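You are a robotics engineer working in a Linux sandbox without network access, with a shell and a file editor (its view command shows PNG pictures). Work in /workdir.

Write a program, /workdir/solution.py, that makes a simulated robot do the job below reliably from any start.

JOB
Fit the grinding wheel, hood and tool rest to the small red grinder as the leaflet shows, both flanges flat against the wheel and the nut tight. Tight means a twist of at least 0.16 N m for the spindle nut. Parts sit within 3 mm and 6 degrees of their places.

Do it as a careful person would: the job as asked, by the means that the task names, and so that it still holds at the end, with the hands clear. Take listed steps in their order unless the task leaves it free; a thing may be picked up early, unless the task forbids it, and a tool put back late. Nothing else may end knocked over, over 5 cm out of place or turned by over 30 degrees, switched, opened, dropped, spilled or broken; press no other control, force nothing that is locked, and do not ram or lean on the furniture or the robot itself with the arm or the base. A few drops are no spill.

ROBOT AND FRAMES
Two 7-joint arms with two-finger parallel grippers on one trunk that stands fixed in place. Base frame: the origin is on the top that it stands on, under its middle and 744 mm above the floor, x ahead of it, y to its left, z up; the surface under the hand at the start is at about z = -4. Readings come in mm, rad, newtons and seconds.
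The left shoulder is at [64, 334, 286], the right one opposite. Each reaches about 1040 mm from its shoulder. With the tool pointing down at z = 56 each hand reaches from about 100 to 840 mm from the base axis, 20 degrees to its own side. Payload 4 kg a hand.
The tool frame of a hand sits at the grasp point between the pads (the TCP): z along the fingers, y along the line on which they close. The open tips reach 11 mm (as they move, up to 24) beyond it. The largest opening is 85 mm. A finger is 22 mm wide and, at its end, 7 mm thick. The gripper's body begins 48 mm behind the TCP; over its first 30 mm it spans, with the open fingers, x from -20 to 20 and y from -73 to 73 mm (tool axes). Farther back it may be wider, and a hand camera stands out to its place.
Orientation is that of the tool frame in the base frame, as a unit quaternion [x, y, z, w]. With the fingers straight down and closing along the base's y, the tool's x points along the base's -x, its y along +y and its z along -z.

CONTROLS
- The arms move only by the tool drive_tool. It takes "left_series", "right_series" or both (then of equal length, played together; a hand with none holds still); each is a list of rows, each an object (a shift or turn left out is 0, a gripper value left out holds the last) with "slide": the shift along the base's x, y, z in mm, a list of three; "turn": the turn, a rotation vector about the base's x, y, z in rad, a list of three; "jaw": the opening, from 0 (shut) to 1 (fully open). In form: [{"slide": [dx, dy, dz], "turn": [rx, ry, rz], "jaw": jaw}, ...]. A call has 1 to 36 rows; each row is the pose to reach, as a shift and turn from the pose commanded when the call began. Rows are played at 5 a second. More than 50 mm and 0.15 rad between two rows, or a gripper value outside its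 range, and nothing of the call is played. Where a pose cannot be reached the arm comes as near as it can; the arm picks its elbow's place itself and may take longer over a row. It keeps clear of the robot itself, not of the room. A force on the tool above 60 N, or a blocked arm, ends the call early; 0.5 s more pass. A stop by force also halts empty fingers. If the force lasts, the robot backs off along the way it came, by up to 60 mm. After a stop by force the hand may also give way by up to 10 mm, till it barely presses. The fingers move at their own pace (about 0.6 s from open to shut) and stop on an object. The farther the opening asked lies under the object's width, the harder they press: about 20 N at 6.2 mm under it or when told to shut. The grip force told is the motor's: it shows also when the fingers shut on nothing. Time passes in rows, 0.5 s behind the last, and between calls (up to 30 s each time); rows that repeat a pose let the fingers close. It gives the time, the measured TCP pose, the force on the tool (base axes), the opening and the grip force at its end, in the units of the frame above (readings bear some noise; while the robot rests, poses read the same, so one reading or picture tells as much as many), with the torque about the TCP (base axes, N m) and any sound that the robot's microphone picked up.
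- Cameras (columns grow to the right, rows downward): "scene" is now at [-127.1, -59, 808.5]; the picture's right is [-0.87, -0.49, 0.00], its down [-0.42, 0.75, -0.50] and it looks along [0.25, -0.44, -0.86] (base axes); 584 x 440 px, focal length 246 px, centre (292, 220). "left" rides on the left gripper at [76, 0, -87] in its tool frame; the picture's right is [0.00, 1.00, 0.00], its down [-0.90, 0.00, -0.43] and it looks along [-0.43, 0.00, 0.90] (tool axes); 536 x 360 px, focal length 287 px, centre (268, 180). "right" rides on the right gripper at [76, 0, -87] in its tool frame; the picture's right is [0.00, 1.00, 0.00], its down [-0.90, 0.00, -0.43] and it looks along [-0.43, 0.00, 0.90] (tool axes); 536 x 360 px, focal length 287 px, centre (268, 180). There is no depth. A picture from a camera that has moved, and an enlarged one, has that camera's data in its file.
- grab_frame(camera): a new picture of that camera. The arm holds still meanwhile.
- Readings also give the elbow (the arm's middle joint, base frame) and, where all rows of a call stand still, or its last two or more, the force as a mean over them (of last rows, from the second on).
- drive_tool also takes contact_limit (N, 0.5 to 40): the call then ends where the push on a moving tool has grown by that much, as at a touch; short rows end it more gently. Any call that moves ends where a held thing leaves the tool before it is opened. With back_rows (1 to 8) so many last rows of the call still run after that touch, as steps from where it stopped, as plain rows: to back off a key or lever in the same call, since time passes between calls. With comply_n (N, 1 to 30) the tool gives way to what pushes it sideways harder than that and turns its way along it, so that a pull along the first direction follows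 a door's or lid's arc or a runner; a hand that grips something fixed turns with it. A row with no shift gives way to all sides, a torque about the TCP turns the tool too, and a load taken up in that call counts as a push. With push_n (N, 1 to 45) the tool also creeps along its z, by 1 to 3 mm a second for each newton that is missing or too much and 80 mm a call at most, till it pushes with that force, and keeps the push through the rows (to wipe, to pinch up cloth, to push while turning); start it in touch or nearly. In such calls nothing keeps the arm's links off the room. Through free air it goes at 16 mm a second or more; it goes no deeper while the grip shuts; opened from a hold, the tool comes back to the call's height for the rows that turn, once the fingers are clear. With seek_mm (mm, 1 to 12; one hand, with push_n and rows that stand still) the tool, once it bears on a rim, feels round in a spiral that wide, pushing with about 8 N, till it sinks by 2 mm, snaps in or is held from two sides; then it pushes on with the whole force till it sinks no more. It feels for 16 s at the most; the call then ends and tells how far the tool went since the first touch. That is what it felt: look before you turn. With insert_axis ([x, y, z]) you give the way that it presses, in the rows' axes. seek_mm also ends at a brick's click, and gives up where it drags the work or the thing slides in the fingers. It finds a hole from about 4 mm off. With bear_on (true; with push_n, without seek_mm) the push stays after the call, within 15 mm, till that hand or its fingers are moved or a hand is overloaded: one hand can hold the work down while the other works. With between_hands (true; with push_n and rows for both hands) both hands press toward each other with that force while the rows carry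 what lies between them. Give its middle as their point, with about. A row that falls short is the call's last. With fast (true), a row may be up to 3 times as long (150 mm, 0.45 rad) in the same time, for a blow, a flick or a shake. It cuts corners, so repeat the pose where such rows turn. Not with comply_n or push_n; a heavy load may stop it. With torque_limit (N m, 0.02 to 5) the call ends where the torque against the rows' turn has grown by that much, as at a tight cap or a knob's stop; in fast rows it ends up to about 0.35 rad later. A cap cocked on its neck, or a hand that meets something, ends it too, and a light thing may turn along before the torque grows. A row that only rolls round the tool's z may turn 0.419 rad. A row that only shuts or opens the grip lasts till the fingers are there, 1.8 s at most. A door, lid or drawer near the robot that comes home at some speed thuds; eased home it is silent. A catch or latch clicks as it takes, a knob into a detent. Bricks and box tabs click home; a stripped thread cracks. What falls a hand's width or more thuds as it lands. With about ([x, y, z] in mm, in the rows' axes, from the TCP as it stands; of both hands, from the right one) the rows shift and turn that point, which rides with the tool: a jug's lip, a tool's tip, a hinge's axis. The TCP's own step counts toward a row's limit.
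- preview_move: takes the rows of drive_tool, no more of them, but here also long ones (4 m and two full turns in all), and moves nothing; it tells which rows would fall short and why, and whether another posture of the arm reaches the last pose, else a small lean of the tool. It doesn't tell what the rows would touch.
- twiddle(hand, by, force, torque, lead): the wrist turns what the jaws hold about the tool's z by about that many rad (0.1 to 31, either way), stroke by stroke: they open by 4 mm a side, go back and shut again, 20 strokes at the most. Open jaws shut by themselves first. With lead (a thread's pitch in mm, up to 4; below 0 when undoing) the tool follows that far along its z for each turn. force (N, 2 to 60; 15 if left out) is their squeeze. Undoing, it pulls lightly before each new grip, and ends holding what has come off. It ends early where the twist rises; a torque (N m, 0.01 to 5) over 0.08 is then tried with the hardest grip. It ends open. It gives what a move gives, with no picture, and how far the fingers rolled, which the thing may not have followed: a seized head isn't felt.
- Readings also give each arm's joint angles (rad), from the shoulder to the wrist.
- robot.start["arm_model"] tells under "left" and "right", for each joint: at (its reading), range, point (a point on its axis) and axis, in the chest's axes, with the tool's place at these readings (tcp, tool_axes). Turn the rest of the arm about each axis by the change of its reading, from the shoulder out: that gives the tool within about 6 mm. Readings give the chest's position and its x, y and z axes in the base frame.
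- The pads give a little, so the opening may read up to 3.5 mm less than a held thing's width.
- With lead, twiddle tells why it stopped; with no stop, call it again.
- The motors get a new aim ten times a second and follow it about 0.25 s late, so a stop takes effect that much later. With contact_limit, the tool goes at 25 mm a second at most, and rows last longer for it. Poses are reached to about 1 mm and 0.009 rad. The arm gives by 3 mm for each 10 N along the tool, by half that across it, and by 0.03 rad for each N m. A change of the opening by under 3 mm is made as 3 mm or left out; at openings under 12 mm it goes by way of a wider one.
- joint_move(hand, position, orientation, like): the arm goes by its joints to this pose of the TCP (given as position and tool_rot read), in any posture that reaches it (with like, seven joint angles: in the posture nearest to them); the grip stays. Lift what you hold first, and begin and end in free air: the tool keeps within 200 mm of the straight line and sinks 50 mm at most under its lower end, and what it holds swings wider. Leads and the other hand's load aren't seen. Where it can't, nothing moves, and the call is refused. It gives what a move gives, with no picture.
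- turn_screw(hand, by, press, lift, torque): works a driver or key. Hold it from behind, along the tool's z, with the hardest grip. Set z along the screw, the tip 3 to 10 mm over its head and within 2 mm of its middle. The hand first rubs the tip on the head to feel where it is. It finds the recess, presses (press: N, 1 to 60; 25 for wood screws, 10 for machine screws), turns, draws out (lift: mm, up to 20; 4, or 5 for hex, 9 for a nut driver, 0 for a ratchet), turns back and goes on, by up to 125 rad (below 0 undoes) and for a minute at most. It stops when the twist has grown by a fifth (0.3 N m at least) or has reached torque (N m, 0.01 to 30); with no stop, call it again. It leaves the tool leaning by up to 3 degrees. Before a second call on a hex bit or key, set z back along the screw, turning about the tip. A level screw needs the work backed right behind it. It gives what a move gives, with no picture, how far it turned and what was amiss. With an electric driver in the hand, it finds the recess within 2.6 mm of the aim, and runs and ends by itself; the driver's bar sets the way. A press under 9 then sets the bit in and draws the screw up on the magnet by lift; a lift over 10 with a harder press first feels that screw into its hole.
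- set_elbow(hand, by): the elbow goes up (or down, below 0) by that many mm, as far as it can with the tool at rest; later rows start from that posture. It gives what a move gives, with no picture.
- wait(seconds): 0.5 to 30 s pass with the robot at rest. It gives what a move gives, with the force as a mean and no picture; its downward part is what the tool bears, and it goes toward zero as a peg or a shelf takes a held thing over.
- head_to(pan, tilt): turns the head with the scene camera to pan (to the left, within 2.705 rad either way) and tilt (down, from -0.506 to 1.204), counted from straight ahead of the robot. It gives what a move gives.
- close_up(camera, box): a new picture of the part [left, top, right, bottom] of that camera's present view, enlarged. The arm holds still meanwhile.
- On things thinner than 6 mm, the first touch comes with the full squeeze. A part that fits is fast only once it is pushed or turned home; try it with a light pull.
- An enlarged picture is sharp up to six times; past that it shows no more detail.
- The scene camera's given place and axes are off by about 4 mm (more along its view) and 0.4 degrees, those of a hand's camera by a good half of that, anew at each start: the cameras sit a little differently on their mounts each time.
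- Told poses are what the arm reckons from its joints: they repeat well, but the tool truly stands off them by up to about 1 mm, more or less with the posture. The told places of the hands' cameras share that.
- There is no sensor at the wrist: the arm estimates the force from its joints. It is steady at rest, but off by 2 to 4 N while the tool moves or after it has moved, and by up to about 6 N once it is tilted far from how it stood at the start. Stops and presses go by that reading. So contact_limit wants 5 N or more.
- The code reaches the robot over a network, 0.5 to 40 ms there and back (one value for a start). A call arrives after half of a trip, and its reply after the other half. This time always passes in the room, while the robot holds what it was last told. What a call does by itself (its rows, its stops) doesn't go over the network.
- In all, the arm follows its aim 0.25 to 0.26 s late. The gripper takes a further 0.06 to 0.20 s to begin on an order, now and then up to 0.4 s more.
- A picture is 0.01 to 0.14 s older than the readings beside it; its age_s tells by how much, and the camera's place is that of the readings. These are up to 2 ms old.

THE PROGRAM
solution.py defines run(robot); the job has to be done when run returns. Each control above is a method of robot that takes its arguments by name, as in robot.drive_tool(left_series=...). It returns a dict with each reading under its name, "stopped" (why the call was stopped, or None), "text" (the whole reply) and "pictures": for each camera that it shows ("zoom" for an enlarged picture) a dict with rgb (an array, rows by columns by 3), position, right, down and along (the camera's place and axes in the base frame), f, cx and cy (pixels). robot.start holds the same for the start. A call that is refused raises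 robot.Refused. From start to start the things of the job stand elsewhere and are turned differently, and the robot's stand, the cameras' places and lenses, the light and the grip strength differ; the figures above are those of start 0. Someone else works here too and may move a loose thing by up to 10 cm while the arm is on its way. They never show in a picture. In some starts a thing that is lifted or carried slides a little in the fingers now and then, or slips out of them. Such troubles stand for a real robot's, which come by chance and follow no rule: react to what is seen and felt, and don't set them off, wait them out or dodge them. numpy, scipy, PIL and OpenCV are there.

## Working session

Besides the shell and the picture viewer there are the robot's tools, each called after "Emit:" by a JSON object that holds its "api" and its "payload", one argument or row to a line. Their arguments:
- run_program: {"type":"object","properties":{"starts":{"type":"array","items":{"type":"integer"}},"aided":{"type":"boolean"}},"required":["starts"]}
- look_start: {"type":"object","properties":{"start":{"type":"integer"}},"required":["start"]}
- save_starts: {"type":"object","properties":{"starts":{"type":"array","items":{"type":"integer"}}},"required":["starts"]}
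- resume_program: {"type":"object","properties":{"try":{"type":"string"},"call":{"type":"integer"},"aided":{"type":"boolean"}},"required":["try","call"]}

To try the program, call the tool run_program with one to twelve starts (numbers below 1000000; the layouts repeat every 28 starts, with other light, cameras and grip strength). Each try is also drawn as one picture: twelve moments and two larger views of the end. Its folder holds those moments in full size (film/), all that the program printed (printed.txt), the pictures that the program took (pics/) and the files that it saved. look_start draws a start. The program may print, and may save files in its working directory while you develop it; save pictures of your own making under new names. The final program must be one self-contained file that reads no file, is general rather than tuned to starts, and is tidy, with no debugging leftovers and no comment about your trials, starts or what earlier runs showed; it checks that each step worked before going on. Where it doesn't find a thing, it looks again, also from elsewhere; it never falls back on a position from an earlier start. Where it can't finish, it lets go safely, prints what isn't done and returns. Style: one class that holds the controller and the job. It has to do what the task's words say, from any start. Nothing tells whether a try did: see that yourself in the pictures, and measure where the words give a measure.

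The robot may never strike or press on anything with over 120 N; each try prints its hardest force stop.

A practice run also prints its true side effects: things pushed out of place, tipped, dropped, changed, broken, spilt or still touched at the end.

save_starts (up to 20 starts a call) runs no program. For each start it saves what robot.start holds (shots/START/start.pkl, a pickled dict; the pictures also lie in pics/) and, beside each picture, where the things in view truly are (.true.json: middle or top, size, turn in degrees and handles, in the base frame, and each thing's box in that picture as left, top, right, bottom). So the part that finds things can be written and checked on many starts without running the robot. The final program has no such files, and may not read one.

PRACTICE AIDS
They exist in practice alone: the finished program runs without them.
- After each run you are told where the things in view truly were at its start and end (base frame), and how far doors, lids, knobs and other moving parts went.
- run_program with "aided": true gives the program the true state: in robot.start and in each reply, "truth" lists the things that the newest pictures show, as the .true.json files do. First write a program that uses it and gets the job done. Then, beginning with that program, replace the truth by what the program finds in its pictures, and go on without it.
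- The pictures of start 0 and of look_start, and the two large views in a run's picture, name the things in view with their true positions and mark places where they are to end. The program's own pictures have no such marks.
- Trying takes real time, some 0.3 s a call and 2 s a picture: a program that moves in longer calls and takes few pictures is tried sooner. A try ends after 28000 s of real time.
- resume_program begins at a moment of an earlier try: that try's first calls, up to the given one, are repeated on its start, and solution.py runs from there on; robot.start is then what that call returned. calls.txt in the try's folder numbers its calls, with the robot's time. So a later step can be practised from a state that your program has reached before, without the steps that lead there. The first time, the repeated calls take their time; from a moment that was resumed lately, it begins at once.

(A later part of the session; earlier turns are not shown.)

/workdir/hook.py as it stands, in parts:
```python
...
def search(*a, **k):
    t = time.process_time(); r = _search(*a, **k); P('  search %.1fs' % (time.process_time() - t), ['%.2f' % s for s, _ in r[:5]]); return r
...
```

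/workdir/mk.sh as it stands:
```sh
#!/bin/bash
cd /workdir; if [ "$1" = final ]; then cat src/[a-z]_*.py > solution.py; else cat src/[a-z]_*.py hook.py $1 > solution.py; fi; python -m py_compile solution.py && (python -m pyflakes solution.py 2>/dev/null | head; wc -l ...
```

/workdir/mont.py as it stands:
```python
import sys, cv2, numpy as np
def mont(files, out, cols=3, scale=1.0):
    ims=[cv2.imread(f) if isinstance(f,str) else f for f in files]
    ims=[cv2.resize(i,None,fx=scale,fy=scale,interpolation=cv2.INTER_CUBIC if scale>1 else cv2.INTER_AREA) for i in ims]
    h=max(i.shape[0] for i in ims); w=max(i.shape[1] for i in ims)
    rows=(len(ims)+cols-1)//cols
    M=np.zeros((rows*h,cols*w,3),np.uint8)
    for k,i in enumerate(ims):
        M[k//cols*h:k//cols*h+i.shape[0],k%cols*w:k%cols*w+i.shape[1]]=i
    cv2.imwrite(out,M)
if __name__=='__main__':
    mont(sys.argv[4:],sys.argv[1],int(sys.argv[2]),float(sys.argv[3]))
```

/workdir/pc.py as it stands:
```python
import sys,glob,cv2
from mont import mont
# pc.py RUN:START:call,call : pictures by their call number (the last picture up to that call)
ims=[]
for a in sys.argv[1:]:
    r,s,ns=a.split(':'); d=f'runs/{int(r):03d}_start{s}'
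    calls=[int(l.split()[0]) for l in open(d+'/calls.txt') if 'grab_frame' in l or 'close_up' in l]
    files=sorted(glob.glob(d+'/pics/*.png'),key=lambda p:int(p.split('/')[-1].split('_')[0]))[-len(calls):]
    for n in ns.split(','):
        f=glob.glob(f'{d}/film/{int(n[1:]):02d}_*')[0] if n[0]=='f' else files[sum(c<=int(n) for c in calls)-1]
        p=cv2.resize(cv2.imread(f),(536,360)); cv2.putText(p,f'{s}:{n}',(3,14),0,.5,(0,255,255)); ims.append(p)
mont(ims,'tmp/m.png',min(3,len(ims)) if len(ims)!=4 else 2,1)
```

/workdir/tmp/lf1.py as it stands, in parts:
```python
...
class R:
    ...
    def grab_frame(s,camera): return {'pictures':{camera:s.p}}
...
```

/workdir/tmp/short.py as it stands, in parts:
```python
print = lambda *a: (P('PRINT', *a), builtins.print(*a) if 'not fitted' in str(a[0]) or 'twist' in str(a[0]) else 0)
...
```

Emit:
{"api": "run_program", "payload": {
  "starts": [227,239,31,43,59,71],
  "aided": true
}}

```text
start 227: the program ran to its end; ended at 40 s after 28 calls; force stops 0; side effects: none; picture: runs/076_start227/film.png
truly, at the start (base frame, mm): wheel flange middle [95.0, -701.0, 28.0], turned -174.0 degrees; grinding wheel middle [116.0, -892.0, 66.0], turned 6.0 degrees; wheel flange middle [105.0, -797.0, 28.0], turned 6.0 degrees; tool rest middle [308.0, -410.0, 32.0], turned -10.0 degrees; wheel hood middle [263.0, -185.0, 65.0], turned -124.0 degrees; spindle nut middle [110.0, -839.0, 21.0], turned 6.0 degrees; leaflet middle [567.0, 207.0, 135.0], turned -91.0 degrees; burnt clutch shoe middle [362.0, -24.0, 6.0], turned -91.0 degrees; relined clutch shoe middle [365.0, 50.0, 5.0], turned -104.0 degrees; leaflet middle [491.0, -712.0, 135.0], turned -76.0 degrees; burnt clutch shoe middle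 [360.0, -99.0, 6.0], turned -84.0 degrees; knurled nut middle [376.0, 121.0, 2.0], turned -91.0 degrees; peg holder middle [283.0, -262.0, 12.0], turned -124.0 degrees
truly, at the end (base frame, mm): spacer collar middle [90.0, -660.0, 16.0], turned 6.0 degrees; wheel flange middle [95.0, -701.0, 28.0], turned -174.0 degrees; reducing bush middle [100.0, -747.0, 15.0], turned 6.0 degrees; wheel flange middle [105.0, -797.0, 28.0], turned 6.0 degrees; tool rest middle [308.0, -410.0, 32.0], turned -10.0 degrees; wheel hood middle [263.0, -185.0, 65.0], turned -124.0 degrees; wheel rack middle [103.0, -781.0, 11.0], turned -84.0 degrees; leaflet middle [491.0, -712.0, 135.0], turned -76.0 degrees
[(array([575., 201.]), np.float64(1.06)), (array([ 495., -724.]), np.float64(1.06))]

start 239: the program ran to its end; ended at 57 s after 54 calls; force stops 0; side effects: none; picture: runs/076_start239/film.png
truly, at the start (base frame, mm): spacer collar middle [113.0, -633.0, 14.0], turned -34.0 degrees; wheel flange middle [91.0, -667.0, 25.0], turned 146.0 degrees; grinding wheel middle [-15.0, -824.0, 62.0], turned -34.0 degrees; wheel flange middle [37.0, -746.0, 25.0], turned -34.0 degrees; tool rest middle [397.0, -311.0, 21.0], turned -119.0 degrees; wheel hood middle [152.0, -121.0, 62.0], turned -84.0 degrees; spindle nut middle [14.0, -780.0, 19.0], turned -34.0 degrees; leaflet middle [466.0, -688.0, 128.0], turned -88.0 degrees; burnt clutch shoe middle [319.0, -36.0, 4.0], turned -87.0 degrees; burnt clutch shoe middle [325.0, 38.0, 10.0], turned -4.0 degrees; leaflet middle [541.0, 259.0, 128.0], turned -94.0 degrees; relined clutch shoe middle [331.0, 112.0, 3.0], turned -107.0 degrees; knurled nut middle [346.0, 183.0, -1.0], turned -94.0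 degrees
truly, at the end (base frame, mm): spacer collar middle [113.0, -633.0, 14.0], turned -34.0 degrees; wheel flange middle [91.0, -667.0, 25.0], turned 146.0 degrees; reducing bush middle [65.0, -705.0, 12.0], turned -34.0 degrees; grinding wheel middle [-15.0, -824.0, 62.0], turned -34.0 degrees; wheel flange middle [37.0, -746.0, 25.0], turned -34.0 degrees; tool rest middle [397.0, -311.0, 21.0], turned -119.0 degrees; wheel hood middle [152.0, -121.0, 62.0], turned -84.0 degrees; spindle nut middle [14.0, -780.0, 19.0], turned -34.0 degrees; leaflet middle [466.0, -688.0, 128.0], turned -88.0 degrees
[(array([548., 251.]), np.float64(1.0)), (array([ 464., -689.]), np.float64(1.01))]

start 31: the program ran to its end; ended at 71 s after 43 calls; force stops 0; side effects: none; picture: runs/076_start31/film.png
truly, at the start (base frame, mm): wheel flange middle [95.0, -701.0, 28.0], turned -174.0 degrees; grinding wheel middle [116.0, -892.0, 66.0], turned 6.0 degrees; wheel flange middle [105.0, -797.0, 28.0], turned 6.0 degrees; tool rest middle [308.0, -410.0, 32.0], turned -10.0 degrees; wheel hood middle [263.0, -185.0, 65.0], turned -124.0 degrees; spindle nut middle [110.0, -839.0, 21.0], turned 6.0 degrees; leaflet middle [491.0, -712.0, 135.0], turned -76.0 degrees; burnt clutch shoe middle [362.0, -24.0, 6.0], turned -91.0 degrees; burnt clutch shoe middle [360.0, -99.0, 6.0], turned -84.0 degrees; relined clutch shoe middle [365.0, 50.0, 5.0], turned -104.0 degrees; relined clutch shoe middle [217.0, -22.0, 5.0], turned -86.0 degrees; relined clutch shoe middle [216.0, -97.0, 5.0], turned -95.0 degrees; knurled nut middle [376.0, 121.0, 2.0], turned -91.0 degrees; peg holder middle [283.0, -262.0, 12.0], turned -124.0 degrees; leaflet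 middle [567.0, 207.0, 135.0], turned -91.0 degrees
truly, at the end (base frame, mm): spacer collar middle [90.0, -660.0, 16.0], turned 6.0 degrees; wheel flange middle [95.0, -701.0, 28.0], turned -174.0 degrees; reducing bush middle [100.0, -747.0, 15.0], turned 6.0 degrees; grinding wheel middle [116.0, -892.0, 66.0], turned 6.0 degrees; wheel flange middle [105.0, -797.0, 28.0], turned 6.0 degrees; tool rest middle [308.0, -410.0, 32.0], turned -10.0 degrees; wheel hood middle [263.0, -185.0, 65.0], turned -124.0 degrees; spindle nut middle [110.0, -839.0, 21.0], turned 6.0 degrees; peg holder middle [283.0, -262.0, 12.0], turned -124.0 degrees; leaflet middle [491.0, -712.0, 135.0], turned -76.0 degrees; burnt clutch shoe middle [360.0, -99.0, 6.0], turned -84.0 degrees
[(array([556., 205.]), np.float64(1.05)), (array([ 479., -698.]), np.float64(1.05))]

start 43: the program ran to its end; ended at 44 s after 32 calls; force stops 0; side effects: none; picture: runs/076_start43/film.png
truly, at the start (base frame, mm): spacer collar middle [113.0, -633.0, 14.0], turned -34.0 degrees; wheel flange middle [91.0, -667.0, 25.0], turned 146.0 degrees; grinding wheel middle [-15.0, -824.0, 62.0], turned -34.0 degrees; wheel flange middle [37.0, -746.0, 25.0], turned -34.0 degrees; tool rest middle [397.0, -311.0, 21.0], turned -119.0 degrees; wheel hood middle [152.0, -121.0, 62.0], turned -84.0 degrees; spindle nut middle [14.0, -780.0, 19.0], turned -34.0 degrees; leaflet middle [466.0, -688.0, 128.0], turned -88.0 degrees; leaflet middle [541.0, 259.0, 128.0], turned -94.0 degrees; burnt clutch shoe middle [325.0, 38.0, 10.0], turned -4.0 degrees; burnt clutch shoe middle [319.0, -36.0, 4.0], turned -87.0 degrees; relined clutch shoe middle [331.0, 112.0, 3.0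], turned -107.0 degrees; knurled nut middle [346.0, 183.0, -1.0], turned -94.0 degrees
truly, at the end (base frame, mm): spacer collar middle [113.0, -633.0, 14.0], turned -34.0 degrees; wheel flange middle [91.0, -667.0, 25.0], turned 146.0 degrees; reducing bush middle [65.0, -705.0, 12.0], turned -34.0 degrees; grinding wheel middle [-15.0, -824.0, 62.0], turned -34.0 degrees; wheel flange middle [37.0, -746.0, 25.0], turned -34.0 degrees; tool rest middle [397.0, -311.0, 21.0], turned -119.0 degrees; wheel hood middle [152.0, -121.0, 62.0], turned -84.0 degrees; spindle nut middle [14.0, -780.0, 19.0], turned -34.0 degrees
[(array([ 464., -677.]), np.float64(1.01)), (array([533., 260.]), np.float64(1.01))]

start 59: the program ran to its end; ended at 38 s after 28 calls; force stops 0; side effects: none; picture: runs/076_start59/film.png
truly, at the start (base frame, mm): spacer collar middle [90.0, -660.0, 16.0], turned 6.0 degrees; wheel flange middle [95.0, -701.0, 28.0], turned -174.0 degrees; reducing bush middle [100.0, -747.0, 15.0], turned 6.0 degrees; grinding wheel middle [116.0, -892.0, 66.0], turned 6.0 degrees; wheel flange middle [105.0, -797.0, 28.0], turned 6.0 degrees; tool rest middle [308.0, -410.0, 32.0], turned -10.0 degrees; wheel hood middle [263.0, -185.0, 65.0], turned -124.0 degrees; spindle nut middle [110.0, -839.0, 21.0], turned 6.0 degrees; wheel rack middle [103.0, -781.0, 11.0], turned -84.0 degrees; leaflet middle [567.0, 207.0, 135.0], turned -91.0 degrees; burnt clutch shoe middle [362.0, -24.0, 6.0], turned -91.0 degrees; relined clutch shoe middle [365.0, 50.0, 5.0], turned -104.0 degrees; burnt clutch shoe middle [360.0, -99.0, 6.0], turned -84.0 degrees
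truly, at the end (base frame, mm): spacer collar middle [90.0, -660.0, 16.0], turned 6.0 degrees; wheel flange middle [95.0, -701.0, 28.0], turned -174.0 degrees; reducing bush middle [100.0, -747.0, 15.0], turned 6.0 degrees; grinding wheel middle [116.0, -892.0, 66.0], turned 6.0 degrees; wheel flange middle [105.0, -797.0, 28.0], turned 6.0 degrees; tool rest middle [308.0, -410.0, 32.0], turned -10.0 degrees; wheel hood middle [263.0, -185.0, 65.0], turned -124.0 degrees; spindle nut middle [110.0, -839.0, 21.0], turned 6.0 degrees; peg holder middle [283.0, -262.0, 12.0], turned -124.0 degrees
[(array([572., 209.]), np.float64(1.06)), (array([ 500., -714.]), np.float64(1.06))]

start 71: the program ran to its end; ended at 40 s after 28 calls; force stops 0; side effects: none; picture: runs/076_start71/film.png
truly, at the start (base frame, mm): wheel flange middle [90.0, -667.0, 25.0], turned 146.0 degrees; grinding wheel middle [-15.0, -824.0, 62.0], turned -34.0 degrees; wheel flange middle [37.0, -746.0, 25.0], turned -34.0 degrees; tool rest middle [397.0, -311.0, 21.0], turned -119.0 degrees; wheel hood middle [152.0, -121.0, 62.0], turned -84.0 degrees; spindle nut middle [14.0, -780.0, 19.0], turned -34.0 degrees; leaflet middle [465.0, -688.0, 128.0], turned -88.0 degrees; burnt clutch shoe middle [319.0, -36.0, 4.0], turned -87.0 degrees; burnt clutch shoe middle [325.0, 37.0, 10.0], turned -4.0 degrees; leaflet middle [541.0, 259.0, 128.0], turned -94.0 degrees; relined clutch shoe middle [331.0, 112.0, 3.0], turned -107.0 degrees
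truly, at the end (base frame, mm): spacer collar middle [113.0, -633.0, 14.0], turned -34.0 degrees; wheel flange middle [90.0, -667.0, 25.0], turned 146.0 degrees; reducing bush middle [65.0, -705.0, 12.0], turned -34.0 degrees; wheel flange middle [37.0, -746.0, 25.0], turned -34.0 degrees; tool rest middle [397.0, -311.0, 21.0], turned -119.0 degrees; wheel hood middle [152.0, -121.0, 62.0], turned -84.0 degrees; peg holder middle [216.0, -168.0, 10.0], turned -84.0 degrees
[(array([543., 261.]), np.float64(1.01)), (array([ 470., -687.]), np.float64(1.02))]
```

```bash
cd /workdir && ./mk.sh final && cp solution.py old/solution_077.py && cp -r src old/src_ctx13 && diff old/solution_070.py solution.py; awk 'length>120' solution.py | wc -l; grep -nE "open\(|pickle|truth" solution.py | grep -v note_open
```

```text
1821 solution.py
1163,1168c1163,1167
<         lifts, degrees, slack = {
<             "grinder": ([shift(z=SPINDLE_HEIGHT) @ shift(x=75)], range(0, 360, 5), 6),
<             "leaflet": ([sized(0.94), ALONE, sized(1.06)], range(-150, -29, 4), 8),
<             "rack": ([ALONE], range(0, 360, 4), 5)}[name]
<         stances = [shift(z=self.bench) @ turn(np.radians(angle) * Z) @ sized(self.size) @ lift
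<                    for angle in degrees for lift in lifts]
---
>         lifts, degrees, slack, panels = {
>             "grinder": ([sized(self.size) @ shift(75, 0, SPINDLE_HEIGHT)], range(0, 360, 5), 6, [0]),
>             "leaflet": ([sized(size) for size in (0.93, 0.98, 1.03, 1.08)], range(-150, -29, 4), 8, (0, -100, 100)),
>             "rack": ([sized(self.size)], range(0, 360, 4), 5, [0])}[name]
>         stances = [shift(z=self.bench) @ turn(np.radians(angle) * Z) @ lift for angle in degrees for lift in lifts]
1170c1169,1170
<         view = dict(view, screens=[screen for screen in view["screens"] if screen[0] is not members[0][0]])
---
>         model = members[0][0]
>         view = dict(view, screens=[screen for screen in view["screens"] if screen[0] is not model])
1174,1175c1174,1177
<                 pose = refine([view], members, pose, spread, (1.5 * slack, slack, *COARSE[1:4]))[1]
<                 zoom = self.enlarge(view, carry(pose, members[0][0]["edge"][:, :3]), 20)
---
>                 fits = [refine([view], members, pose @ shift(x=x), spread, (1.5 * slack, slack, *COARSE[1:4]))[1]
>                         for x in panels]  # a printed grid also fits one panel aside
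>                 pose = best_of((evidence(support(view, model, placed)), placed) for placed in fits)[1]
>                 zoom = self.enlarge(view, carry(pose, model["edge"][:, :3]), 20)
1796a1799,1804
>     def check_hood(self, grinder):
>         """The hood sits loose and may have been touched. It is judged by the grinder's pose that it was fitted to."""
>         self.things["grinder"] = (GRINDER, grinder)
>         self.look_at(carry(grinder, WORKPLACE), 300)
>         self.fit_part("hood")
> 
1802a1811
>                 grinder = self.things["grinder"][1]
1805,1806c1814
<             self.look_at(carry(self.things["grinder"][1], WORKPLACE), 300)
<             self.fit_part("hood")  # it sits loose, and may have been touched since
---
>             self.check_hood(grinder)
0
```

Emit:
{"api": "run_program", "payload": {
  "starts": [252,253,254,255,256,257,258,259,260,267,274,276]
}}

```text
start 252: the program ran to its end; ended at 866 s after 582 calls; force stops 0; side effects: none; picture: runs/077_start252/film.png
truly, at the start (base frame, mm): wheel flange middle [112.0, -633.0, 28.0], turned 147.0 degrees; grinding wheel middle [9.0, -794.0, 66.0], turned -33.0 degrees; wheel flange middle [60.0, -714.0, 28.0], turned -33.0 degrees; tool rest middle [340.0, -305.0, 24.0], turned 15.0 degrees; wheel hood middle [125.0, -164.0, 65.0], turned -79.0 degrees; spindle nut middle [38.0, -749.0, 21.0], turned -33.0 degrees; leaflet middle [504.0, -497.0, 126.0], turned -100.0 degrees; burnt clutch shoe middle [369.0, 4.0, 6.0], turned -88.0 degrees; burnt clutch shoe middle [375.0, 79.0, 6.0], turned -95.0 degrees; relined clutch shoe middle [382.0, 152.0, 5.0], turned -108.0 degrees
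truly, at the end (base frame, mm): spacer collar middle [221.0, -499.0, 92.0], turned -5.0 degrees; wheel flange middle [220.0, -511.0, 92.0], turned 174.0 degrees; grinding wheel middle [219.0, -524.0, 91.0], turned -6.0 degrees; tool rest middle [141.0, -517.0, 68.0], turned -95.0 degrees; wheel hood middle [240.0, -525.0, 99.0], turned -95.0 degrees; spindle nut middle [217.0, -548.0, 93.0], turned -5.0 degrees; leaflet middle [504.0, -497.0, 126.0], turned -100.0 degrees; wheel rack middle [69.0, -700.0, 11.0], turned -123.0 degrees; peg holder middle [194.0, -205.0, 12.0], turned -78.0 degrees

start 253: the program ran to its end; ended at 1173 s after 715 calls; force stops 0; side effects: none; picture: runs/077_start253/film.png
truly, at the start (base frame, mm): spacer collar middle [314.0, -565.0, 18.0], turned 21.0 degrees; wheel flange middle [328.0, -602.0, 30.0], turned -159.0 degrees; reducing bush middle [344.0, -644.0, 16.0], turned 21.0 degrees; grinding wheel middle [395.0, -776.0, 66.0], turned 21.0 degrees; wheel flange middle [362.0, -690.0, 30.0], turned 21.0 degrees; tool rest middle [365.0, -175.0, 26.0], turned 89.0 degrees; wheel hood middle [181.0, -70.0, 66.0], turned -107.0 degrees; spindle nut middle [376.0, -728.0, 23.0], turned 21.0 degrees; burnt clutch shoe middle [359.0, 77.0, 9.0], turned -76.0 degrees; peg holder middle [221.0, -137.0, 14.0], turned -107.0 degrees; relined clutch shoe middle [215.0, 58.0, 7.0], turned -87.0 degrees; wheel rack middle [356.0, -675.0, 13.0], turned -69.0 degrees; burnt clutch shoe middle [351.0, 152.0, 9.0], turned -83.0 degrees; relined clutch shoe middle [206.0, 133.0, 7.0], turned -78.0 degrees
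truly, at the end (base frame, mm): spacer collar middle [316.0, -444.0, 92.0], turned 7.0 degrees; wheel flange middle [318.0, -455.0, 92.0], turned -173.0 degrees; grinding wheel middle [319.0, -467.0, 91.0], turned 7.0 degrees; tool rest middle [242.0, -477.0, 68.0], turned -83.0 degrees; wheel hood middle [339.0, -464.0, 99.0], turned -83.0 degrees; spindle nut middle [322.0, -490.0, 92.0], turned 7.0 degrees; leaflet middle [603.0, -391.0, 138.0], turned -92.0 degrees; wheel rack middle [356.0, -675.0, 13.0], turned -69.0 degrees; peg holder middle [221.0, -137.0, 14.0], turned -107.0 degrees
the bush has slipped
the outer flange has slipped
the nut has slipped
the tool rest has slipped
the tool rest is not where it should be

start 254: the program ran to its end; ended at 781 s after 557 calls; force stops 0; side effects: none; picture: runs/077_start254/film.png
truly, at the start (base frame, mm): spacer collar middle [265.0, -326.0, 18.0], turned 51.0 degrees; wheel flange middle [298.0, -352.0, 31.0], turned -129.0 degrees; reducing bush middle [334.0, -381.0, 17.0], turned 51.0 degrees; grinding wheel middle [449.0, -472.0, 68.0], turned 51.0 degrees; wheel flange middle [374.0, -413.0, 31.0], turned 51.0 degrees; tool rest middle [255.0, 76.0, 27.0], turned 19.0 degrees; wheel hood middle [8.0, 138.0, 68.0], turned -46.0 degrees; spindle nut middle [407.0, -439.0, 24.0], turned 51.0 degrees; leaflet middle [512.0, -132.0, 126.0], turned -55.0 degrees; wheel rack middle [361.0, -402.0, 13.0], turned -39.0 degrees
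truly, at the end (base frame, mm): spacer collar middle [245.0, -189.0, 95.0], turned 45.0 degrees; wheel flange middle [253.0, -197.0, 95.0], turned -136.0 degrees; grinding wheel middle [262.0, -207.0, 94.0], turned 44.0 degrees; tool rest middle [206.0, -263.0, 71.0], turned -45.0 degrees; wheel hood middle [277.0, -192.0, 102.0], turned -45.0 degrees; spindle nut middle [279.0, -224.0, 96.0], turned -135.0 degrees; leaflet middle [512.0, -132.0, 126.0], turned -55.0 degrees; wheel rack middle [361.0, -402.0, 13.0], turned -39.0 degrees

start 255: the program ran to its end; ended at 803 s after 559 calls; force stops 0; side effects: none; picture: runs/077_start255/film.png
truly, at the start (base frame, mm): spacer collar middle [90.0, -660.0, 16.0], turned 6.0 degrees; wheel flange middle [95.0, -701.0, 28.0], turned -174.0 degrees; reducing bush middle [100.0, -747.0, 15.0], turned 6.0 degrees; grinding wheel middle [116.0, -892.0, 66.0], turned 6.0 degrees; wheel flange middle [105.0, -797.0, 28.0], turned 6.0 degrees; tool rest middle [308.0, -410.0, 32.0], turned -10.0 degrees; wheel hood middle [263.0, -185.0, 65.0], turned -124.0 degrees; spindle nut middle [110.0, -839.0, 21.0], turned 6.0 degrees; burnt clutch shoe middle [360.0, -99.0, 6.0], turned -84.0 degrees; burnt clutch shoe middle [362.0, -24.0, 6.0], turned -91.0 degrees; relined clutch shoe middle [365.0, 50.0, 5.0], turned -104.0 degrees; wheel rack middle [103.0, -781.0, 11.0], turned -84.0 degrees; relined clutch shoe middle [216.0, -97.0, 5.0], turned -95.0 degrees; relined clutch shoe middle [217.0, -22.0, 5.0], turned -86.0 degrees
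truly, at the end (base frame, mm): spacer collar middle [242.0, -610.0, 93.0], turned -2.0 degrees; wheel flange middle [242.0, -622.0, 92.0], turned 178.0 degrees; grinding wheel middle [242.0, -634.0, 92.0], turned -2.0 degrees; wheel flange middle [241.0, -647.0, 93.0], turned -2.0 degrees; tool rest middle [162.0, -632.0, 68.0], turned -91.0 degrees; wheel hood middle [262.0, -634.0, 100.0], turned -91.0 degrees; spindle nut middle [241.0, -659.0, 93.0], turned -1.0 degrees; wheel rack middle [103.0, -780.0, 11.0], turned -84.0 degrees; leaflet middle [491.0, -712.0, 135.0], turned -76.0 degrees

start 256: the program ran to its end; ended at 748 s after 528 calls; force stops 0; side effects: none; picture: runs/077_start256/film.png
truly, at the start (base frame, mm): spacer collar middle [168.0, 2.0, 22.0], turned 28.0 degrees; wheel flange middle [189.0, -37.0, 34.0], turned -152.0 degrees; reducing bush middle [212.0, -80.0, 20.0], turned 28.0 degrees; grinding wheel middle [284.0, -215.0, 74.0], turned 28.0 degrees; wheel flange middle [237.0, -127.0, 34.0], turned 28.0 degrees; tool rest middle [310.0, 497.0, 30.0], turned -51.0 degrees; wheel hood middle [359.0, 450.0, 74.0], turned -89.0 degrees; spindle nut middle [258.0, -165.0, 27.0], turned 28.0 degrees; leaflet middle [527.0, 67.0, 142.0], turned -81.0 degrees; peg holder middle [423.0, 394.0, 17.0], turned -89.0 degrees; wheel rack middle [229.0, -111.0, 16.0], turned -62.0 degrees; burnt clutch shoe middle [385.0, 661.0, 10.0], turned -82.0 degrees
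truly, at the end (base frame, mm): spacer collar middle [288.0, 141.0, 102.0], turned 1.0 degrees; grinding wheel middle [288.0, 116.0, 101.0], turned 0.0 degrees; wheel flange middle [288.0, 102.0, 102.0], turned 0.0 degrees; tool rest middle [204.0, 114.0, 76.0], turned -89.0 degrees; wheel hood middle [309.0, 117.0, 113.0], turned -89.0 degrees; spindle nut middle [289.0, 90.0, 103.0], turned -179.0 degrees; leaflet middle [527.0, 67.0, 142.0], turned -81.0 degrees; wheel rack middle [229.0, -111.0, 16.0], turned -62.0 degrees; peg holder middle [423.0, 394.0, 17.0], turned -89.0 degrees
the wheel has slipped

start 257: the program ran to its end; ended at 728 s after 504 calls; force stops 0; side effects: none; picture: runs/077_start257/film.png
truly, at the start (base frame, mm): wheel flange middle [121.0, -780.0, 29.0], turned -167.0 degrees; grinding wheel middle [164.0, -966.0, 66.0], turned 13.0 degrees; wheel flange middle [143.0, -874.0, 29.0], turned 13.0 degrees; tool rest middle [227.0, -299.0, 25.0], turned -89.0 degrees; wheel hood middle [358.0, -194.0, 66.0], turned -81.0 degrees; spindle nut middle [152.0, -914.0, 22.0], turned 13.0 degrees; leaflet middle [498.0, -657.0, 122.0], turned -108.0 degrees; burnt clutch shoe middle [375.0, -69.0, 6.0], turned -80.0 degrees; burnt clutch shoe middle [371.0, 6.0, 6.0], turned -87.0 degrees; relined clutch shoe middle [368.0, 79.0, 6.0], turned -100.0 degrees; leaflet middle [557.0, 252.0, 122.0], turned -87.0 degrees; peg holder middle [424.0, -238.0, 13.0], turned -81.0 degrees; knurled nut middle [373.0, 151.0, 3.0], turned -87.0 degrees
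truly, at the end (base frame, mm): spacer collar middle [298.0, -588.0, 93.0], turned 3.0 degrees; wheel flange middle [299.0, -600.0, 93.0], turned -176.0 degrees; grinding wheel middle [300.0, -612.0, 92.0], turned 3.0 degrees; tool rest middle [221.0, -617.0, 69.0], turned -87.0 degrees; wheel hood middle [320.0, -611.0, 100.0], turned -87.0 degrees; spindle nut middle [301.0, -636.0, 93.0], turned -177.0 degrees; leaflet middle [498.0, -657.0, 122.0], turned -108.0 degrees; wheel rack middle [139.0, -858.0, 12.0], turned -77.0 degrees

start 258: the program ran to its end; ended at 775 s after 544 calls; force stops 0; side effects: none; picture: runs/077_start258/film.png
truly, at the start (base frame, mm): wheel flange middle [96.0, -747.0, 23.0], turned -161.0 degrees; grinding wheel middle [156.0, -920.0, 58.0], turned 19.0 degrees; wheel flange middle [126.0, -835.0, 23.0], turned 19.0 degrees; tool rest middle [334.0, -313.0, 19.0], turned -164.0 degrees; wheel hood middle [182.0, -250.0, 58.0], turned -73.0 degrees; spindle nut middle [139.0, -872.0, 16.0], turned 19.0 degrees; burnt clutch shoe middle [365.0, -79.0, 1.0], turned 99.0 degrees; burnt clutch shoe middle [362.0, -2.0, 1.0], turned -88.0 degrees; leaflet middle [551.0, 242.0, 122.0], turned -88.0 degrees; relined clutch shoe middle [360.0, 72.0, 1.0], turned -101.0 degrees; knurled nut middle [366.0, 144.0, -2.0], turned -88.0 degrees; leaflet middle [510.0, -690.0, 122.0], turned -85.0 degrees; relined clutch shoe middle [220.0, -84.0, 1.0], turned -92.0 degrees
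truly, at the end (base frame, mm): spacer collar middle [281.0, -591.0, 83.0], turned 2.0 degrees; grinding wheel middle [282.0, -614.0, 83.0], turned 2.0 degrees; tool rest middle [207.0, -617.0, 60.0], turned -88.0 degrees; wheel hood middle [301.0, -613.0, 90.0], turned -88.0 degrees; spindle nut middle [283.0, -637.0, 84.0], turned -178.0 degrees; leaflet middle [510.0, -690.0, 122.0], turned -85.0 degrees; wheel rack middle [121.0, -819.0, 6.0], turned -71.0 degrees; peg holder middle [251.0, -282.0, 7.0], turned -73.0 degrees

start 259: the program ran to its end; ended at 1084 s after 668 calls; force stops 0; side effects: none; picture: runs/077_start259/film.png
truly, at the start (base frame, mm): spacer collar middle [186.0, 3.0, 20.0], turned 18.0 degrees; wheel flange middle [198.0, -36.0, 32.0], turned -162.0 degrees; reducing bush middle [212.0, -79.0, 18.0], turned 18.0 degrees; grinding wheel middle [256.0, -216.0, 69.0], turned 18.0 degrees; wheel flange middle [227.0, -127.0, 32.0], turned 18.0 degrees; tool rest middle [242.0, 381.0, 28.0], turned -167.0 degrees; wheel hood middle [305.0, 496.0, 68.0], turned -71.0 degrees; spindle nut middle [240.0, -166.0, 25.0], turned 18.0 degrees; leaflet middle [518.0, 66.0, 134.0], turned -87.0 degrees; peg holder middle [378.0, 466.0, 16.0], turned -71.0 degrees; burnt clutch shoe middle [341.0, 633.0, 9.0], turned -83.0 degrees; wheel rack middle [222.0, -111.0, 15.0], turned -72.0 degrees; burnt clutch shoe middle [341.0, 708.0, 9.0], turned -90.0 degrees
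truly, at the end (base frame, mm): spacer collar middle [241.0, 119.0, 95.0], turned 1.0 degrees; grinding wheel middle [241.0, 96.0, 94.0], turned 1.0 degrees; wheel flange middle [241.0, 83.0, 95.0], turned 1.0 degrees; tool rest middle [163.0, 95.0, 71.0], turned -90.0 degrees; wheel hood middle [261.0, 95.0, 102.0], turned -90.0 degrees; spindle nut middle [241.0, 72.0, 95.0], turned 0.0 degrees; wheel rack middle [222.0, -111.0, 15.0], turned -72.0 degrees; leaflet middle [524.0, 67.0, 134.0], turned -88.0 degrees
the tool rest has slipped
neither hand can take the tool rest to its place
neither hand can take the tool rest to its place
the fingers do not get round the tool rest

start 260: the program ran to its end; ended at 890 s after 595 calls; force stops 0; side effects: none; picture: runs/077_start260/film.png
truly, at the start (base frame, mm): spacer collar middle [278.0, -172.0, 12.0], turned -20.0 degrees; wheel flange middle [264.0, -210.0, 24.0], turned 160.0 degrees; reducing bush middle [248.0, -253.0, 10.0], turned -20.0 degrees; grinding wheel middle [199.0, -390.0, 61.0], turned -20.0 degrees; wheel flange middle [231.0, -301.0, 24.0], turned -20.0 degrees; tool rest middle [282.0, 304.0, 30.0], turned 147.0 degrees; wheel hood middle [256.0, 396.0, 61.0], turned -131.0 degrees; spindle nut middle [217.0, -340.0, 17.0], turned -20.0 degrees; leaflet middle [520.0, 21.0, 121.0], turned -87.0 degrees; wheel rack middle [237.0, -285.0, 7.0], turned -110.0 degrees; peg holder middle [267.0, 317.0, 8.0], turned -131.0 degrees
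truly, at the end (base frame, mm): spacer collar middle [219.0, 28.0, 88.0], turned -5.0 degrees; grinding wheel middle [217.0, 4.0, 87.0], turned -5.0 degrees; tool rest middle [138.0, 11.0, 64.0], turned -95.0 degrees; wheel hood middle [236.0, 2.0, 95.0], turned -95.0 degrees; spindle nut middle [214.0, -20.0, 88.0], turned -5.0 degrees; leaflet middle [520.0, 21.0, 121.0], turned -87.0 degrees; wheel rack middle [237.0, -285.0, 7.0], turned -110.0 degrees; peg holder middle [267.0, 317.0, 8.0], turned -131.0 degrees
the outer flange has slipped
the outer flange has slipped
the outer flange has slipped
the outer flange has slipped
the outer flange has slipped

start 267: the program ran to its end; ended at 749 s after 506 calls; force stops 0; side effects: none; picture: runs/077_start267/film.png
truly, at the start (base frame, mm): wheel flange middle [90.0, -667.0, 25.0], turned 146.0 degrees; grinding wheel middle [-15.0, -824.0, 62.0], turned -34.0 degrees; wheel flange middle [37.0, -746.0, 25.0], turned -34.0 degrees; tool rest middle [397.0, -311.0, 21.0], turned -119.0 degrees; wheel hood middle [152.0, -121.0, 62.0], turned -84.0 degrees; spindle nut middle [14.0, -780.0, 19.0], turned -34.0 degrees; leaflet middle [465.0, -688.0, 128.0], turned -88.0 degrees; burnt clutch shoe middle [319.0, -36.0, 4.0], turned -87.0 degrees; burnt clutch shoe middle [325.0, 37.0, 10.0], turned -4.0 degrees
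truly, at the end (base frame, mm): spacer collar middle [176.0, -540.0, 89.0], turned -5.0 degrees; grinding wheel middle [175.0, -564.0, 88.0], turned -5.0 degrees; tool rest middle [97.0, -558.0, 65.0], turned -94.0 degrees; wheel hood middle [194.0, -565.0, 96.0], turned -94.0 degrees; spindle nut middle [173.0, -587.0, 89.0], turned -4.0 degrees; leaflet middle [465.0, -688.0, 128.0], turned -88.0 degrees; wheel rack middle [46.0, -732.0, 9.0], turned -124.0 degrees

start 274: the program ran to its end; ended at 824 s after 565 calls; force stops 0; side effects: none; picture: runs/077_start274/film.png
truly, at the start (base frame, mm): wheel flange middle [214.0, -732.0, 26.0], turned 147.0 degrees; grinding wheel middle [113.0, -885.0, 62.0], turned -33.0 degrees; wheel flange middle [163.0, -810.0, 26.0], turned -33.0 degrees; tool rest middle [200.0, -303.0, 22.0], turned 101.0 degrees; wheel hood middle [335.0, -220.0, 62.0], turned -70.0 degrees; leaflet middle [437.0, -608.0, 126.0], turned -95.0 degrees; burnt clutch shoe middle [379.0, -70.0, 5.0], turned -87.0 degrees; burnt clutch shoe middle [385.0, 5.0, 5.0], turned -94.0 degrees; relined clutch shoe middle [391.0, 78.0, 4.0], turned -107.0 degrees; peg holder middle [406.0, -249.0, 11.0], turned -70.0 degrees; relined clutch shoe middle [235.0, -61.0, 4.0], turned -98.0 degrees; relined clutch shoe middle [240.0, 14.0, 4.0], turned -89.0 degrees; knurled nut middle [405.0, 149.0, 1.0], turned -94.0 degrees; leaflet middle [600.0, 226.0, 126.0], turned -94.0 degrees
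truly, at the end (base frame, mm): spacer collar middle [238.0, -572.0, 88.0], turned -4.0 degrees; wheel flange middle [238.0, -583.0, 88.0], turned 176.0 degrees; grinding wheel middle [237.0, -595.0, 87.0], turned -4.0 degrees; tool rest middle [161.0, -590.0, 64.0], turned -94.0 degrees; wheel hood middle [256.0, -598.0, 94.0], turned -94.0 degrees; spindle nut middle [235.0, -618.0, 88.0], turned -4.0 degrees; leaflet middle [437.0, -608.0, 126.0], turned -95.0 degrees; wheel rack middle [172.0, -796.0, 10.0], turned -123.0 degrees
the tool rest is not where it should be

start 276: the program ran to its end; ended at 929 s after 620 calls; force stops 0; side effects: none; picture: runs/077_start276/film.png
truly, at the start (base frame, mm): spacer collar middle [142.0, -730.0, 19.0], turned -4.0 degrees; wheel flange middle [139.0, -771.0, 31.0], turned 176.0 degrees; grinding wheel middle [124.0, -963.0, 68.0], turned -4.0 degrees; wheel flange middle [131.0, -868.0, 31.0], turned -4.0 degrees; tool rest middle [199.0, -263.0, 37.0], turned -128.0 degrees; wheel hood middle [137.0, -158.0, 68.0], turned -74.0 degrees; spindle nut middle [128.0, -909.0, 24.0], turned -4.0 degrees; leaflet middle [418.0, -634.0, 142.0], turned -99.0 degrees; leaflet middle [521.0, 234.0, 142.0], turned -93.0 degrees; burnt clutch shoe middle [311.0, 8.0, 8.0], turned -93.0 degrees; burnt clutch shoe middle [307.0, -67.0, 8.0], turned -86.0 degrees; relined clutch shoe middle [315.0, 82.0, 8.0], turned -106.0 degrees; knurled nut middle [328.0, 153.0, 5.0], turned -93.0 degrees
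truly, at the end (base frame, mm): spacer collar middle [177.0, -575.0, 95.0], turned -3.0 degrees; grinding wheel middle [176.0, -599.0, 94.0], turned -3.0 degrees; tool rest middle [97.0, -595.0, 71.0], turned -93.0 degrees; wheel hood middle [196.0, -601.0, 102.0], turned -93.0 degrees; spindle nut middle [175.0, -623.0, 95.0], turned -3.0 degrees; leaflet middle [418.0, -634.0, 142.0], turned -99.0 degrees; wheel rack middle [133.0, -851.0, 14.0], turned -94.0 degrees
the collar has slipped
```

```bash
cd /workdir && python - <<'E'
from PIL import Image, ImageDraw
import glob
ds=[d for d in sorted(glob.glob('runs/0[5-7]*_start*')) if int(d.split('start')[1])%28==4][-4:]
print(ds)
m=Image.new('RGB',(600+536*2,400*len(ds)))
for i,d in enumerate(ds):
    m.paste(Image.open(d+'/film.png').crop((660,600,1260,1000)),(0,i*400))
    fs=sorted(glob.glob(d+'/pics/*.png'))
    for j,f in enumerate([fs[-1],fs[-3]]):
        im=Image.open(f).convert('RGB'); im.thumbnail((536,400)); m.paste(im,(600+j*536,i*400))
    ImageDraw.Draw(m).text((603,i*400+3),d,fill='yellow')
m.save('tmp/m2.png')
E
```

```text
['runs/065_start200', 'runs/068_start172', 'runs/070_start228', 'runs/077_start256']
```

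View /workdir/tmp/m2.png

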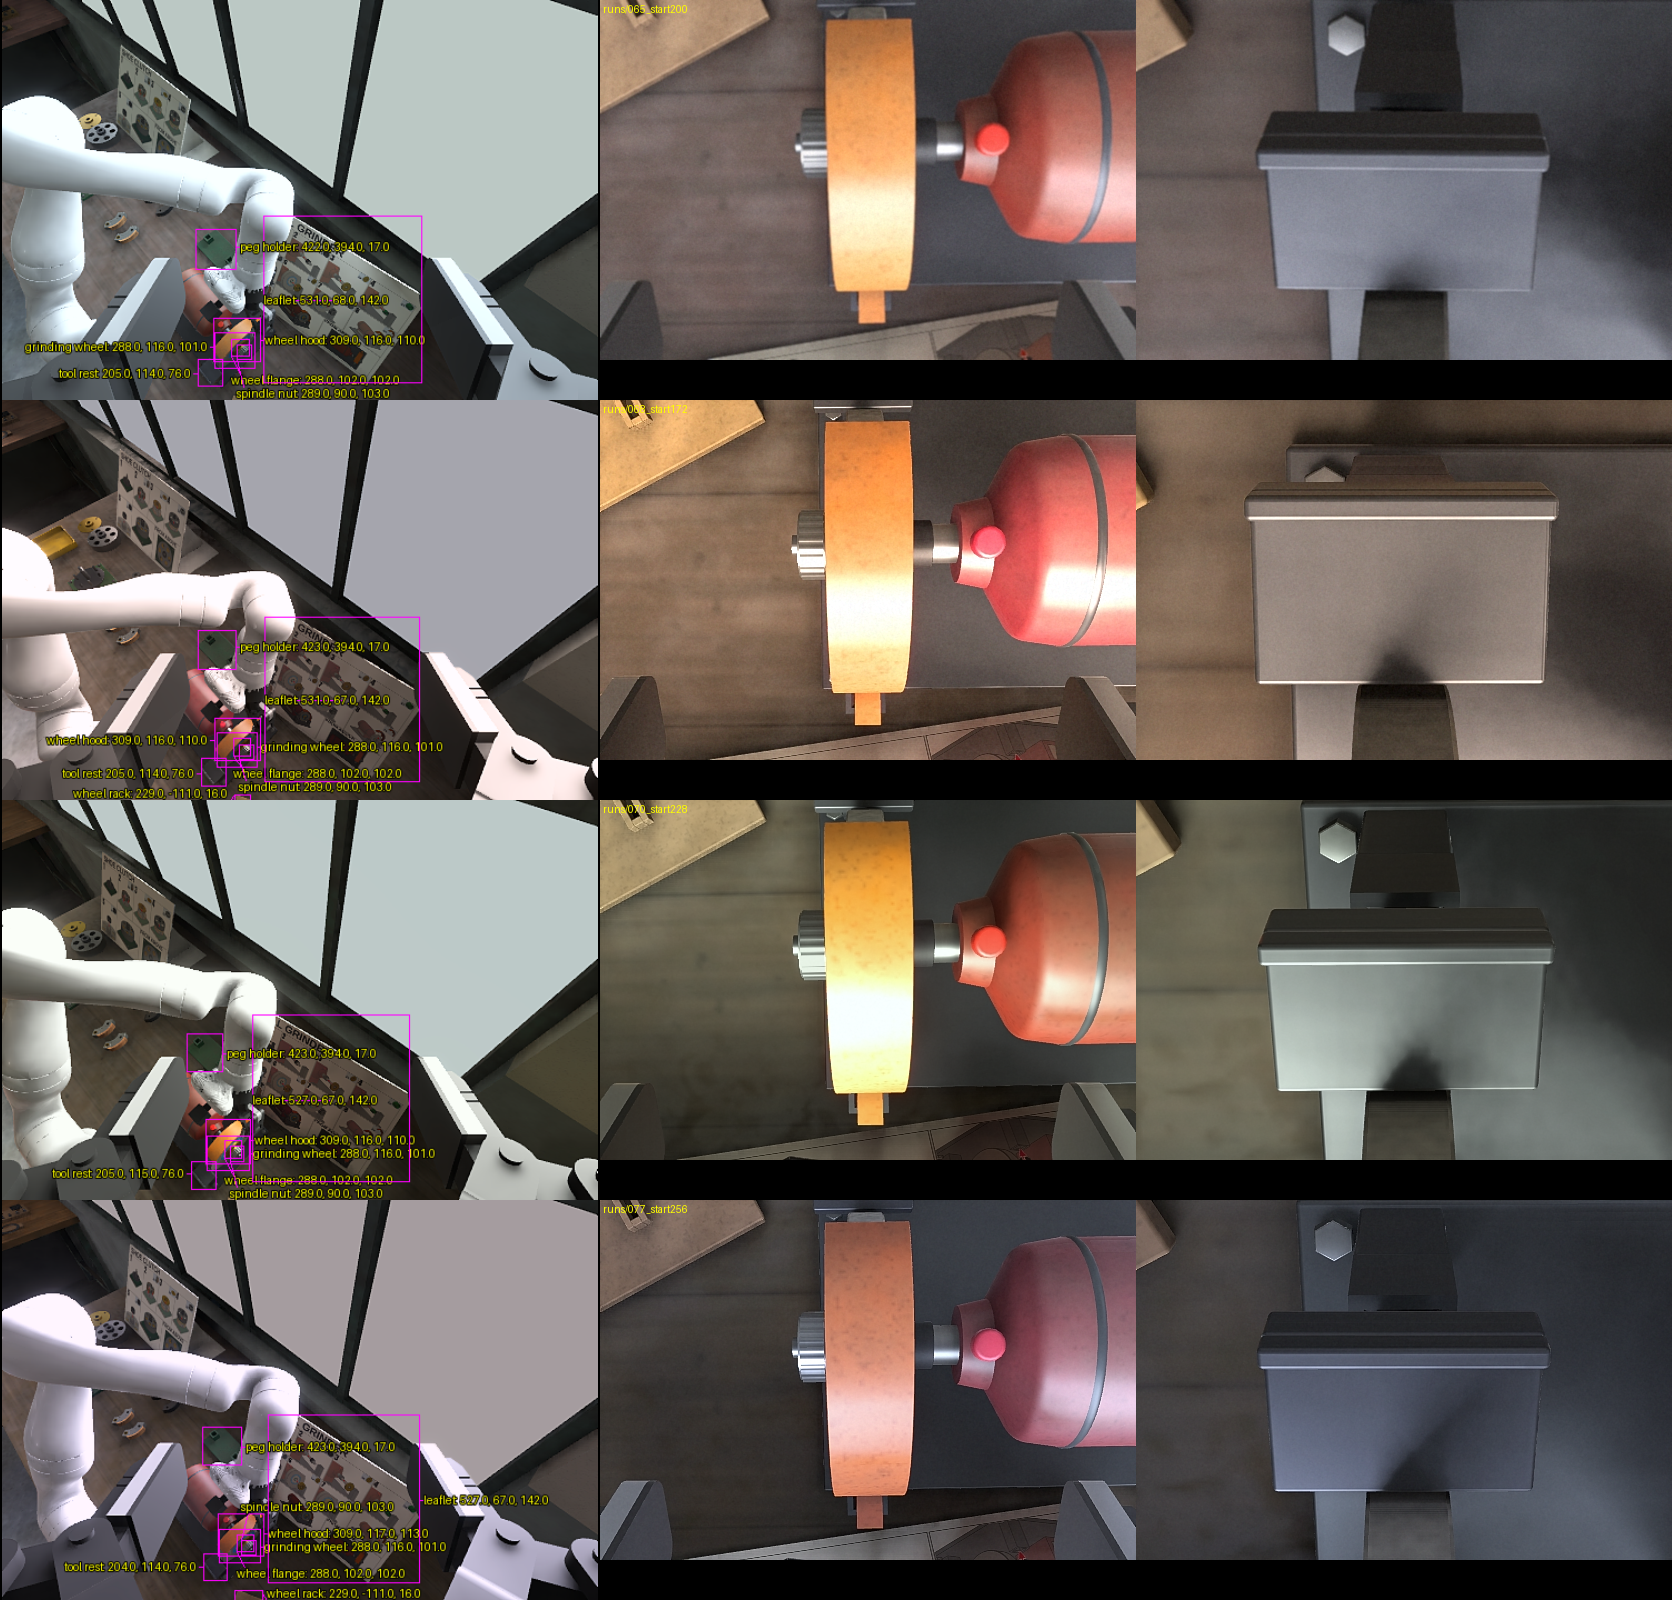

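```bash
cd /workdir && for d in 077_start256 070_start228 068_start172; do echo $d; tail -75 runs/$d/calls.txt | awk '{printf "%s:%.1f%s ", $1, $2-p, ($4=="drive_tool"?"":"("$4")"); p=$2}'; echo; done; cat > tmp/hp.py <<'E'
import glob,re,numpy as np
R=[]
for f in sorted(glob.glob('runs/0[4-7]*/log.txt')):
    h=None
    for l in open(f):
        m=re.search(r'\d held (\w+)',l)
        if m: h=m.group(1)
        m=re.search(r'push True \[([^\]]*)\] F \[([^\]]*)\]',l)
        if m and h in('hood','tool'): R.append((h,float(m.group(1).split()[2]),float(m.group(2).split()[2]),f[5:-8]))
for h in('hood','tool'):
    A=np.array([r[1:3] for r in R if r[0]==h]); print(h,len(A),np.percentile(A,[0,5,25,50,75,95,100],axis=0).T.round(1))
    print(sorted([r[1:] for r in R if r[0]==h],key=lambda r:r[1])[:8])
E
python tmp/hp.py
```

```text
077_start256
454:646.4 455:0.0(close_up) 456:1.2 457:1.7 458:0.9 459:0.8 460:0.7 461:0.7 462:0.7 463:0.7 464:0.7 465:0.8 466:2.1 467:1.9 468:1.7 469:1.5 470:0.8 471:0.0(close_up) 472:1.6 473:0.8(set_elbow) 474:4.1 475:0.7 476:0.0(close_up) 477:1.2 478:0.1(close_up) 479:0.8 480:2.3 481:0.9 482:1.3 483:2.1 484:0.9(set_elbow) 485:5.5 486:1.2 487:0.1(grab_frame) 488:0.0(close_up) 489:2.2 490:4.2 491:1.1 492:0.7 493:0.9 494:1.5 495:1.4 496:0.0(close_up) 497:1.9 498:0.8(set_elbow) 499:6.0 500:0.7 501:0.0(close_up) 502:1.4 503:0.0(close_up) 504:0.8 505:2.3 506:1.6 507:1.6 508:3.1 509:0.9(set_elbow) 510:7.5 511:1.9 512:0.0(grab_frame) 513:0.1(close_up) 514:2.3 515:3.9 516:1.1 517:0.7 518:0.9 519:1.6 520:0.9 521:0.0(close_up) 522:1.0 523:1.2(set_elbow) 524:3.0 525:0.8 526:0.0(grab_frame) 527:0.7 528:0.0(close_up) 
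070_start228
427:638.7 428:0.0(close_up) 429:1.2 430:3.4 431:1.1 432:0.7 433:0.8 434:0.7 435:0.8 436:0.7 437:0.7 438:0.8 439:2.1 440:1.9 441:3.4 442:1.5 443:0.7 444:0.1(close_up) 445:1.6 446:0.8(set_elbow) 447:4.3 448:1.5 449:0.0(close_up) 450:1.3 451:0.0(close_up) 452:0.8 453:2.3 454:1.2 455:1.3 456:2.5 457:1.8(set_elbow) 458:5.6 459:1.7 460:0.0(grab_frame) 461:0.1(close_up) 462:2.0 463:4.2 464:1.1 465:0.7 466:1.0 467:1.5 468:1.2 469:0.0(close_up) 470:1.9 471:0.8(set_elbow) 472:4.4 473:0.7 474:0.0(close_up) 475:1.3 476:0.0(close_up) 477:0.8 478:2.3 479:1.7 480:1.5 481:3.2 482:0.8(set_elbow) 483:7.6 484:1.9 485:0.1(grab_frame) 486:0.0(close_up) 487:2.3 488:4.2 489:1.1 490:0.7 491:1.0 492:1.5 493:1.2 494:0.0(close_up) 495:1.0 496:1.2(set_elbow) 497:3.1 498:0.7 499:0.0(grab_frame) 500:0.8 501:0.0(close_up) 
068_start172
598:915.2 599:3.3 600:2.7 601:4.3 602:0.7 603:0.9 604:1.6 605:30.7 606:1.6(set_elbow) 607:6.4 608:0.7 609:0.0(close_up) 610:1.3 611:0.0(close_up) 612:0.9 613:2.3 614:1.6 615:1.6 616:2.2 617:1.7(set_elbow) 618:2.7 619:0.7 620:1.0 621:1.5 622:0.9 623:0.9(set_elbow) 624:2.5 625:0.7 626:0.0(grab_frame) 627:4.5(close_up) 628:1.8(close_up) 629:1.8(close_up) 630:1.8(close_up) 631:1.8(close_up) 632:1.7(close_up) 633:3.5 634:0.9(set_elbow) 635:2.1 636:0.7 637:0.1(grab_frame) 638:0.0(close_up) 639:3.7 640:0.9(set_elbow) 641:7.7 642:7.7 643:1.4 644:1.3 645:0.1(close_up) 646:1.2 647:0.0(close_up) 648:0.9 649:2.3 650:1.5 651:1.3 652:3.6 653:1.3(set_elbow) 654:7.0 655:1.9 656:0.0(grab_frame) 657:0.1(close_up) 658:2.6 659:3.3 660:1.2 661:0.7 662:1.0 663:1.5 664:1.1 665:0.1(close_up) 666:1.0 667:0.9(set_elbow) 668:1.6 669:0.8 670:0.0(grab_frame) 671:0.8 672:0.0(close_up) 
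hood 94 [[-2.  -0.9 -0.3  0.4  1.   1.9  2.1]
 [-0.8  6.4  9.5 11.4 12.9 15.8 17.7]]
[(-0.5, -0.8, '060_start145'), (2.1, -0.1, '062_start136'), (-1.0, 1.3, '063_start167'), (-0.9, 4.5, '040_start80'), (-0.5, 6.1, '063_start154'), (-0.9, 6.6, '068_start173'), (-1.7, 7.2, '040_start77'), (0.7, 7.3, '043_start92')]
tool 94 [[-2.  -1.1 -0.5 -0.1  0.6  1.5  2.3]
 [ 0.4  5.   9.2 10.8 13.  16.4 19. ]]
[(1.6, 0.4, '047_start57'), (0.2, 2.4, '060_start140'), (0.6, 3.6, '052_start74'), (-1.2, 3.7, '060_start142'), (-2.0, 4.1, '062_start149'), (0.5, 5.5, '068_start170'), (0.2, 5.9, '043_start86'), (2.2, 6.2, '062_start147')]
```

```bash
cd /workdir && python pc.py 77:256:478,488,496 70:228:451,461,469; cat > solution.py <<'E'
import numpy as np
def run(robot):
    def show(r):
        for h in ('left', 'right'):
            print(h, r[h + '_position'], r[h + '_contact_force'], r[h + '_gripper_width'])
    def hood():
        for c in ('left', 'right'):
            print([(t['centre'], t['tilt']) for t in robot.grab_frame(camera=c).get('truth', []) if 'hood' in t['name']])
    show(robot.start); hood()
    show(robot.drive_tool(left_series=[{'slide': [0, 0, -2]}, {'slide': [0, 0, -4]}])); hood()
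E
```

```text
(no output)
```

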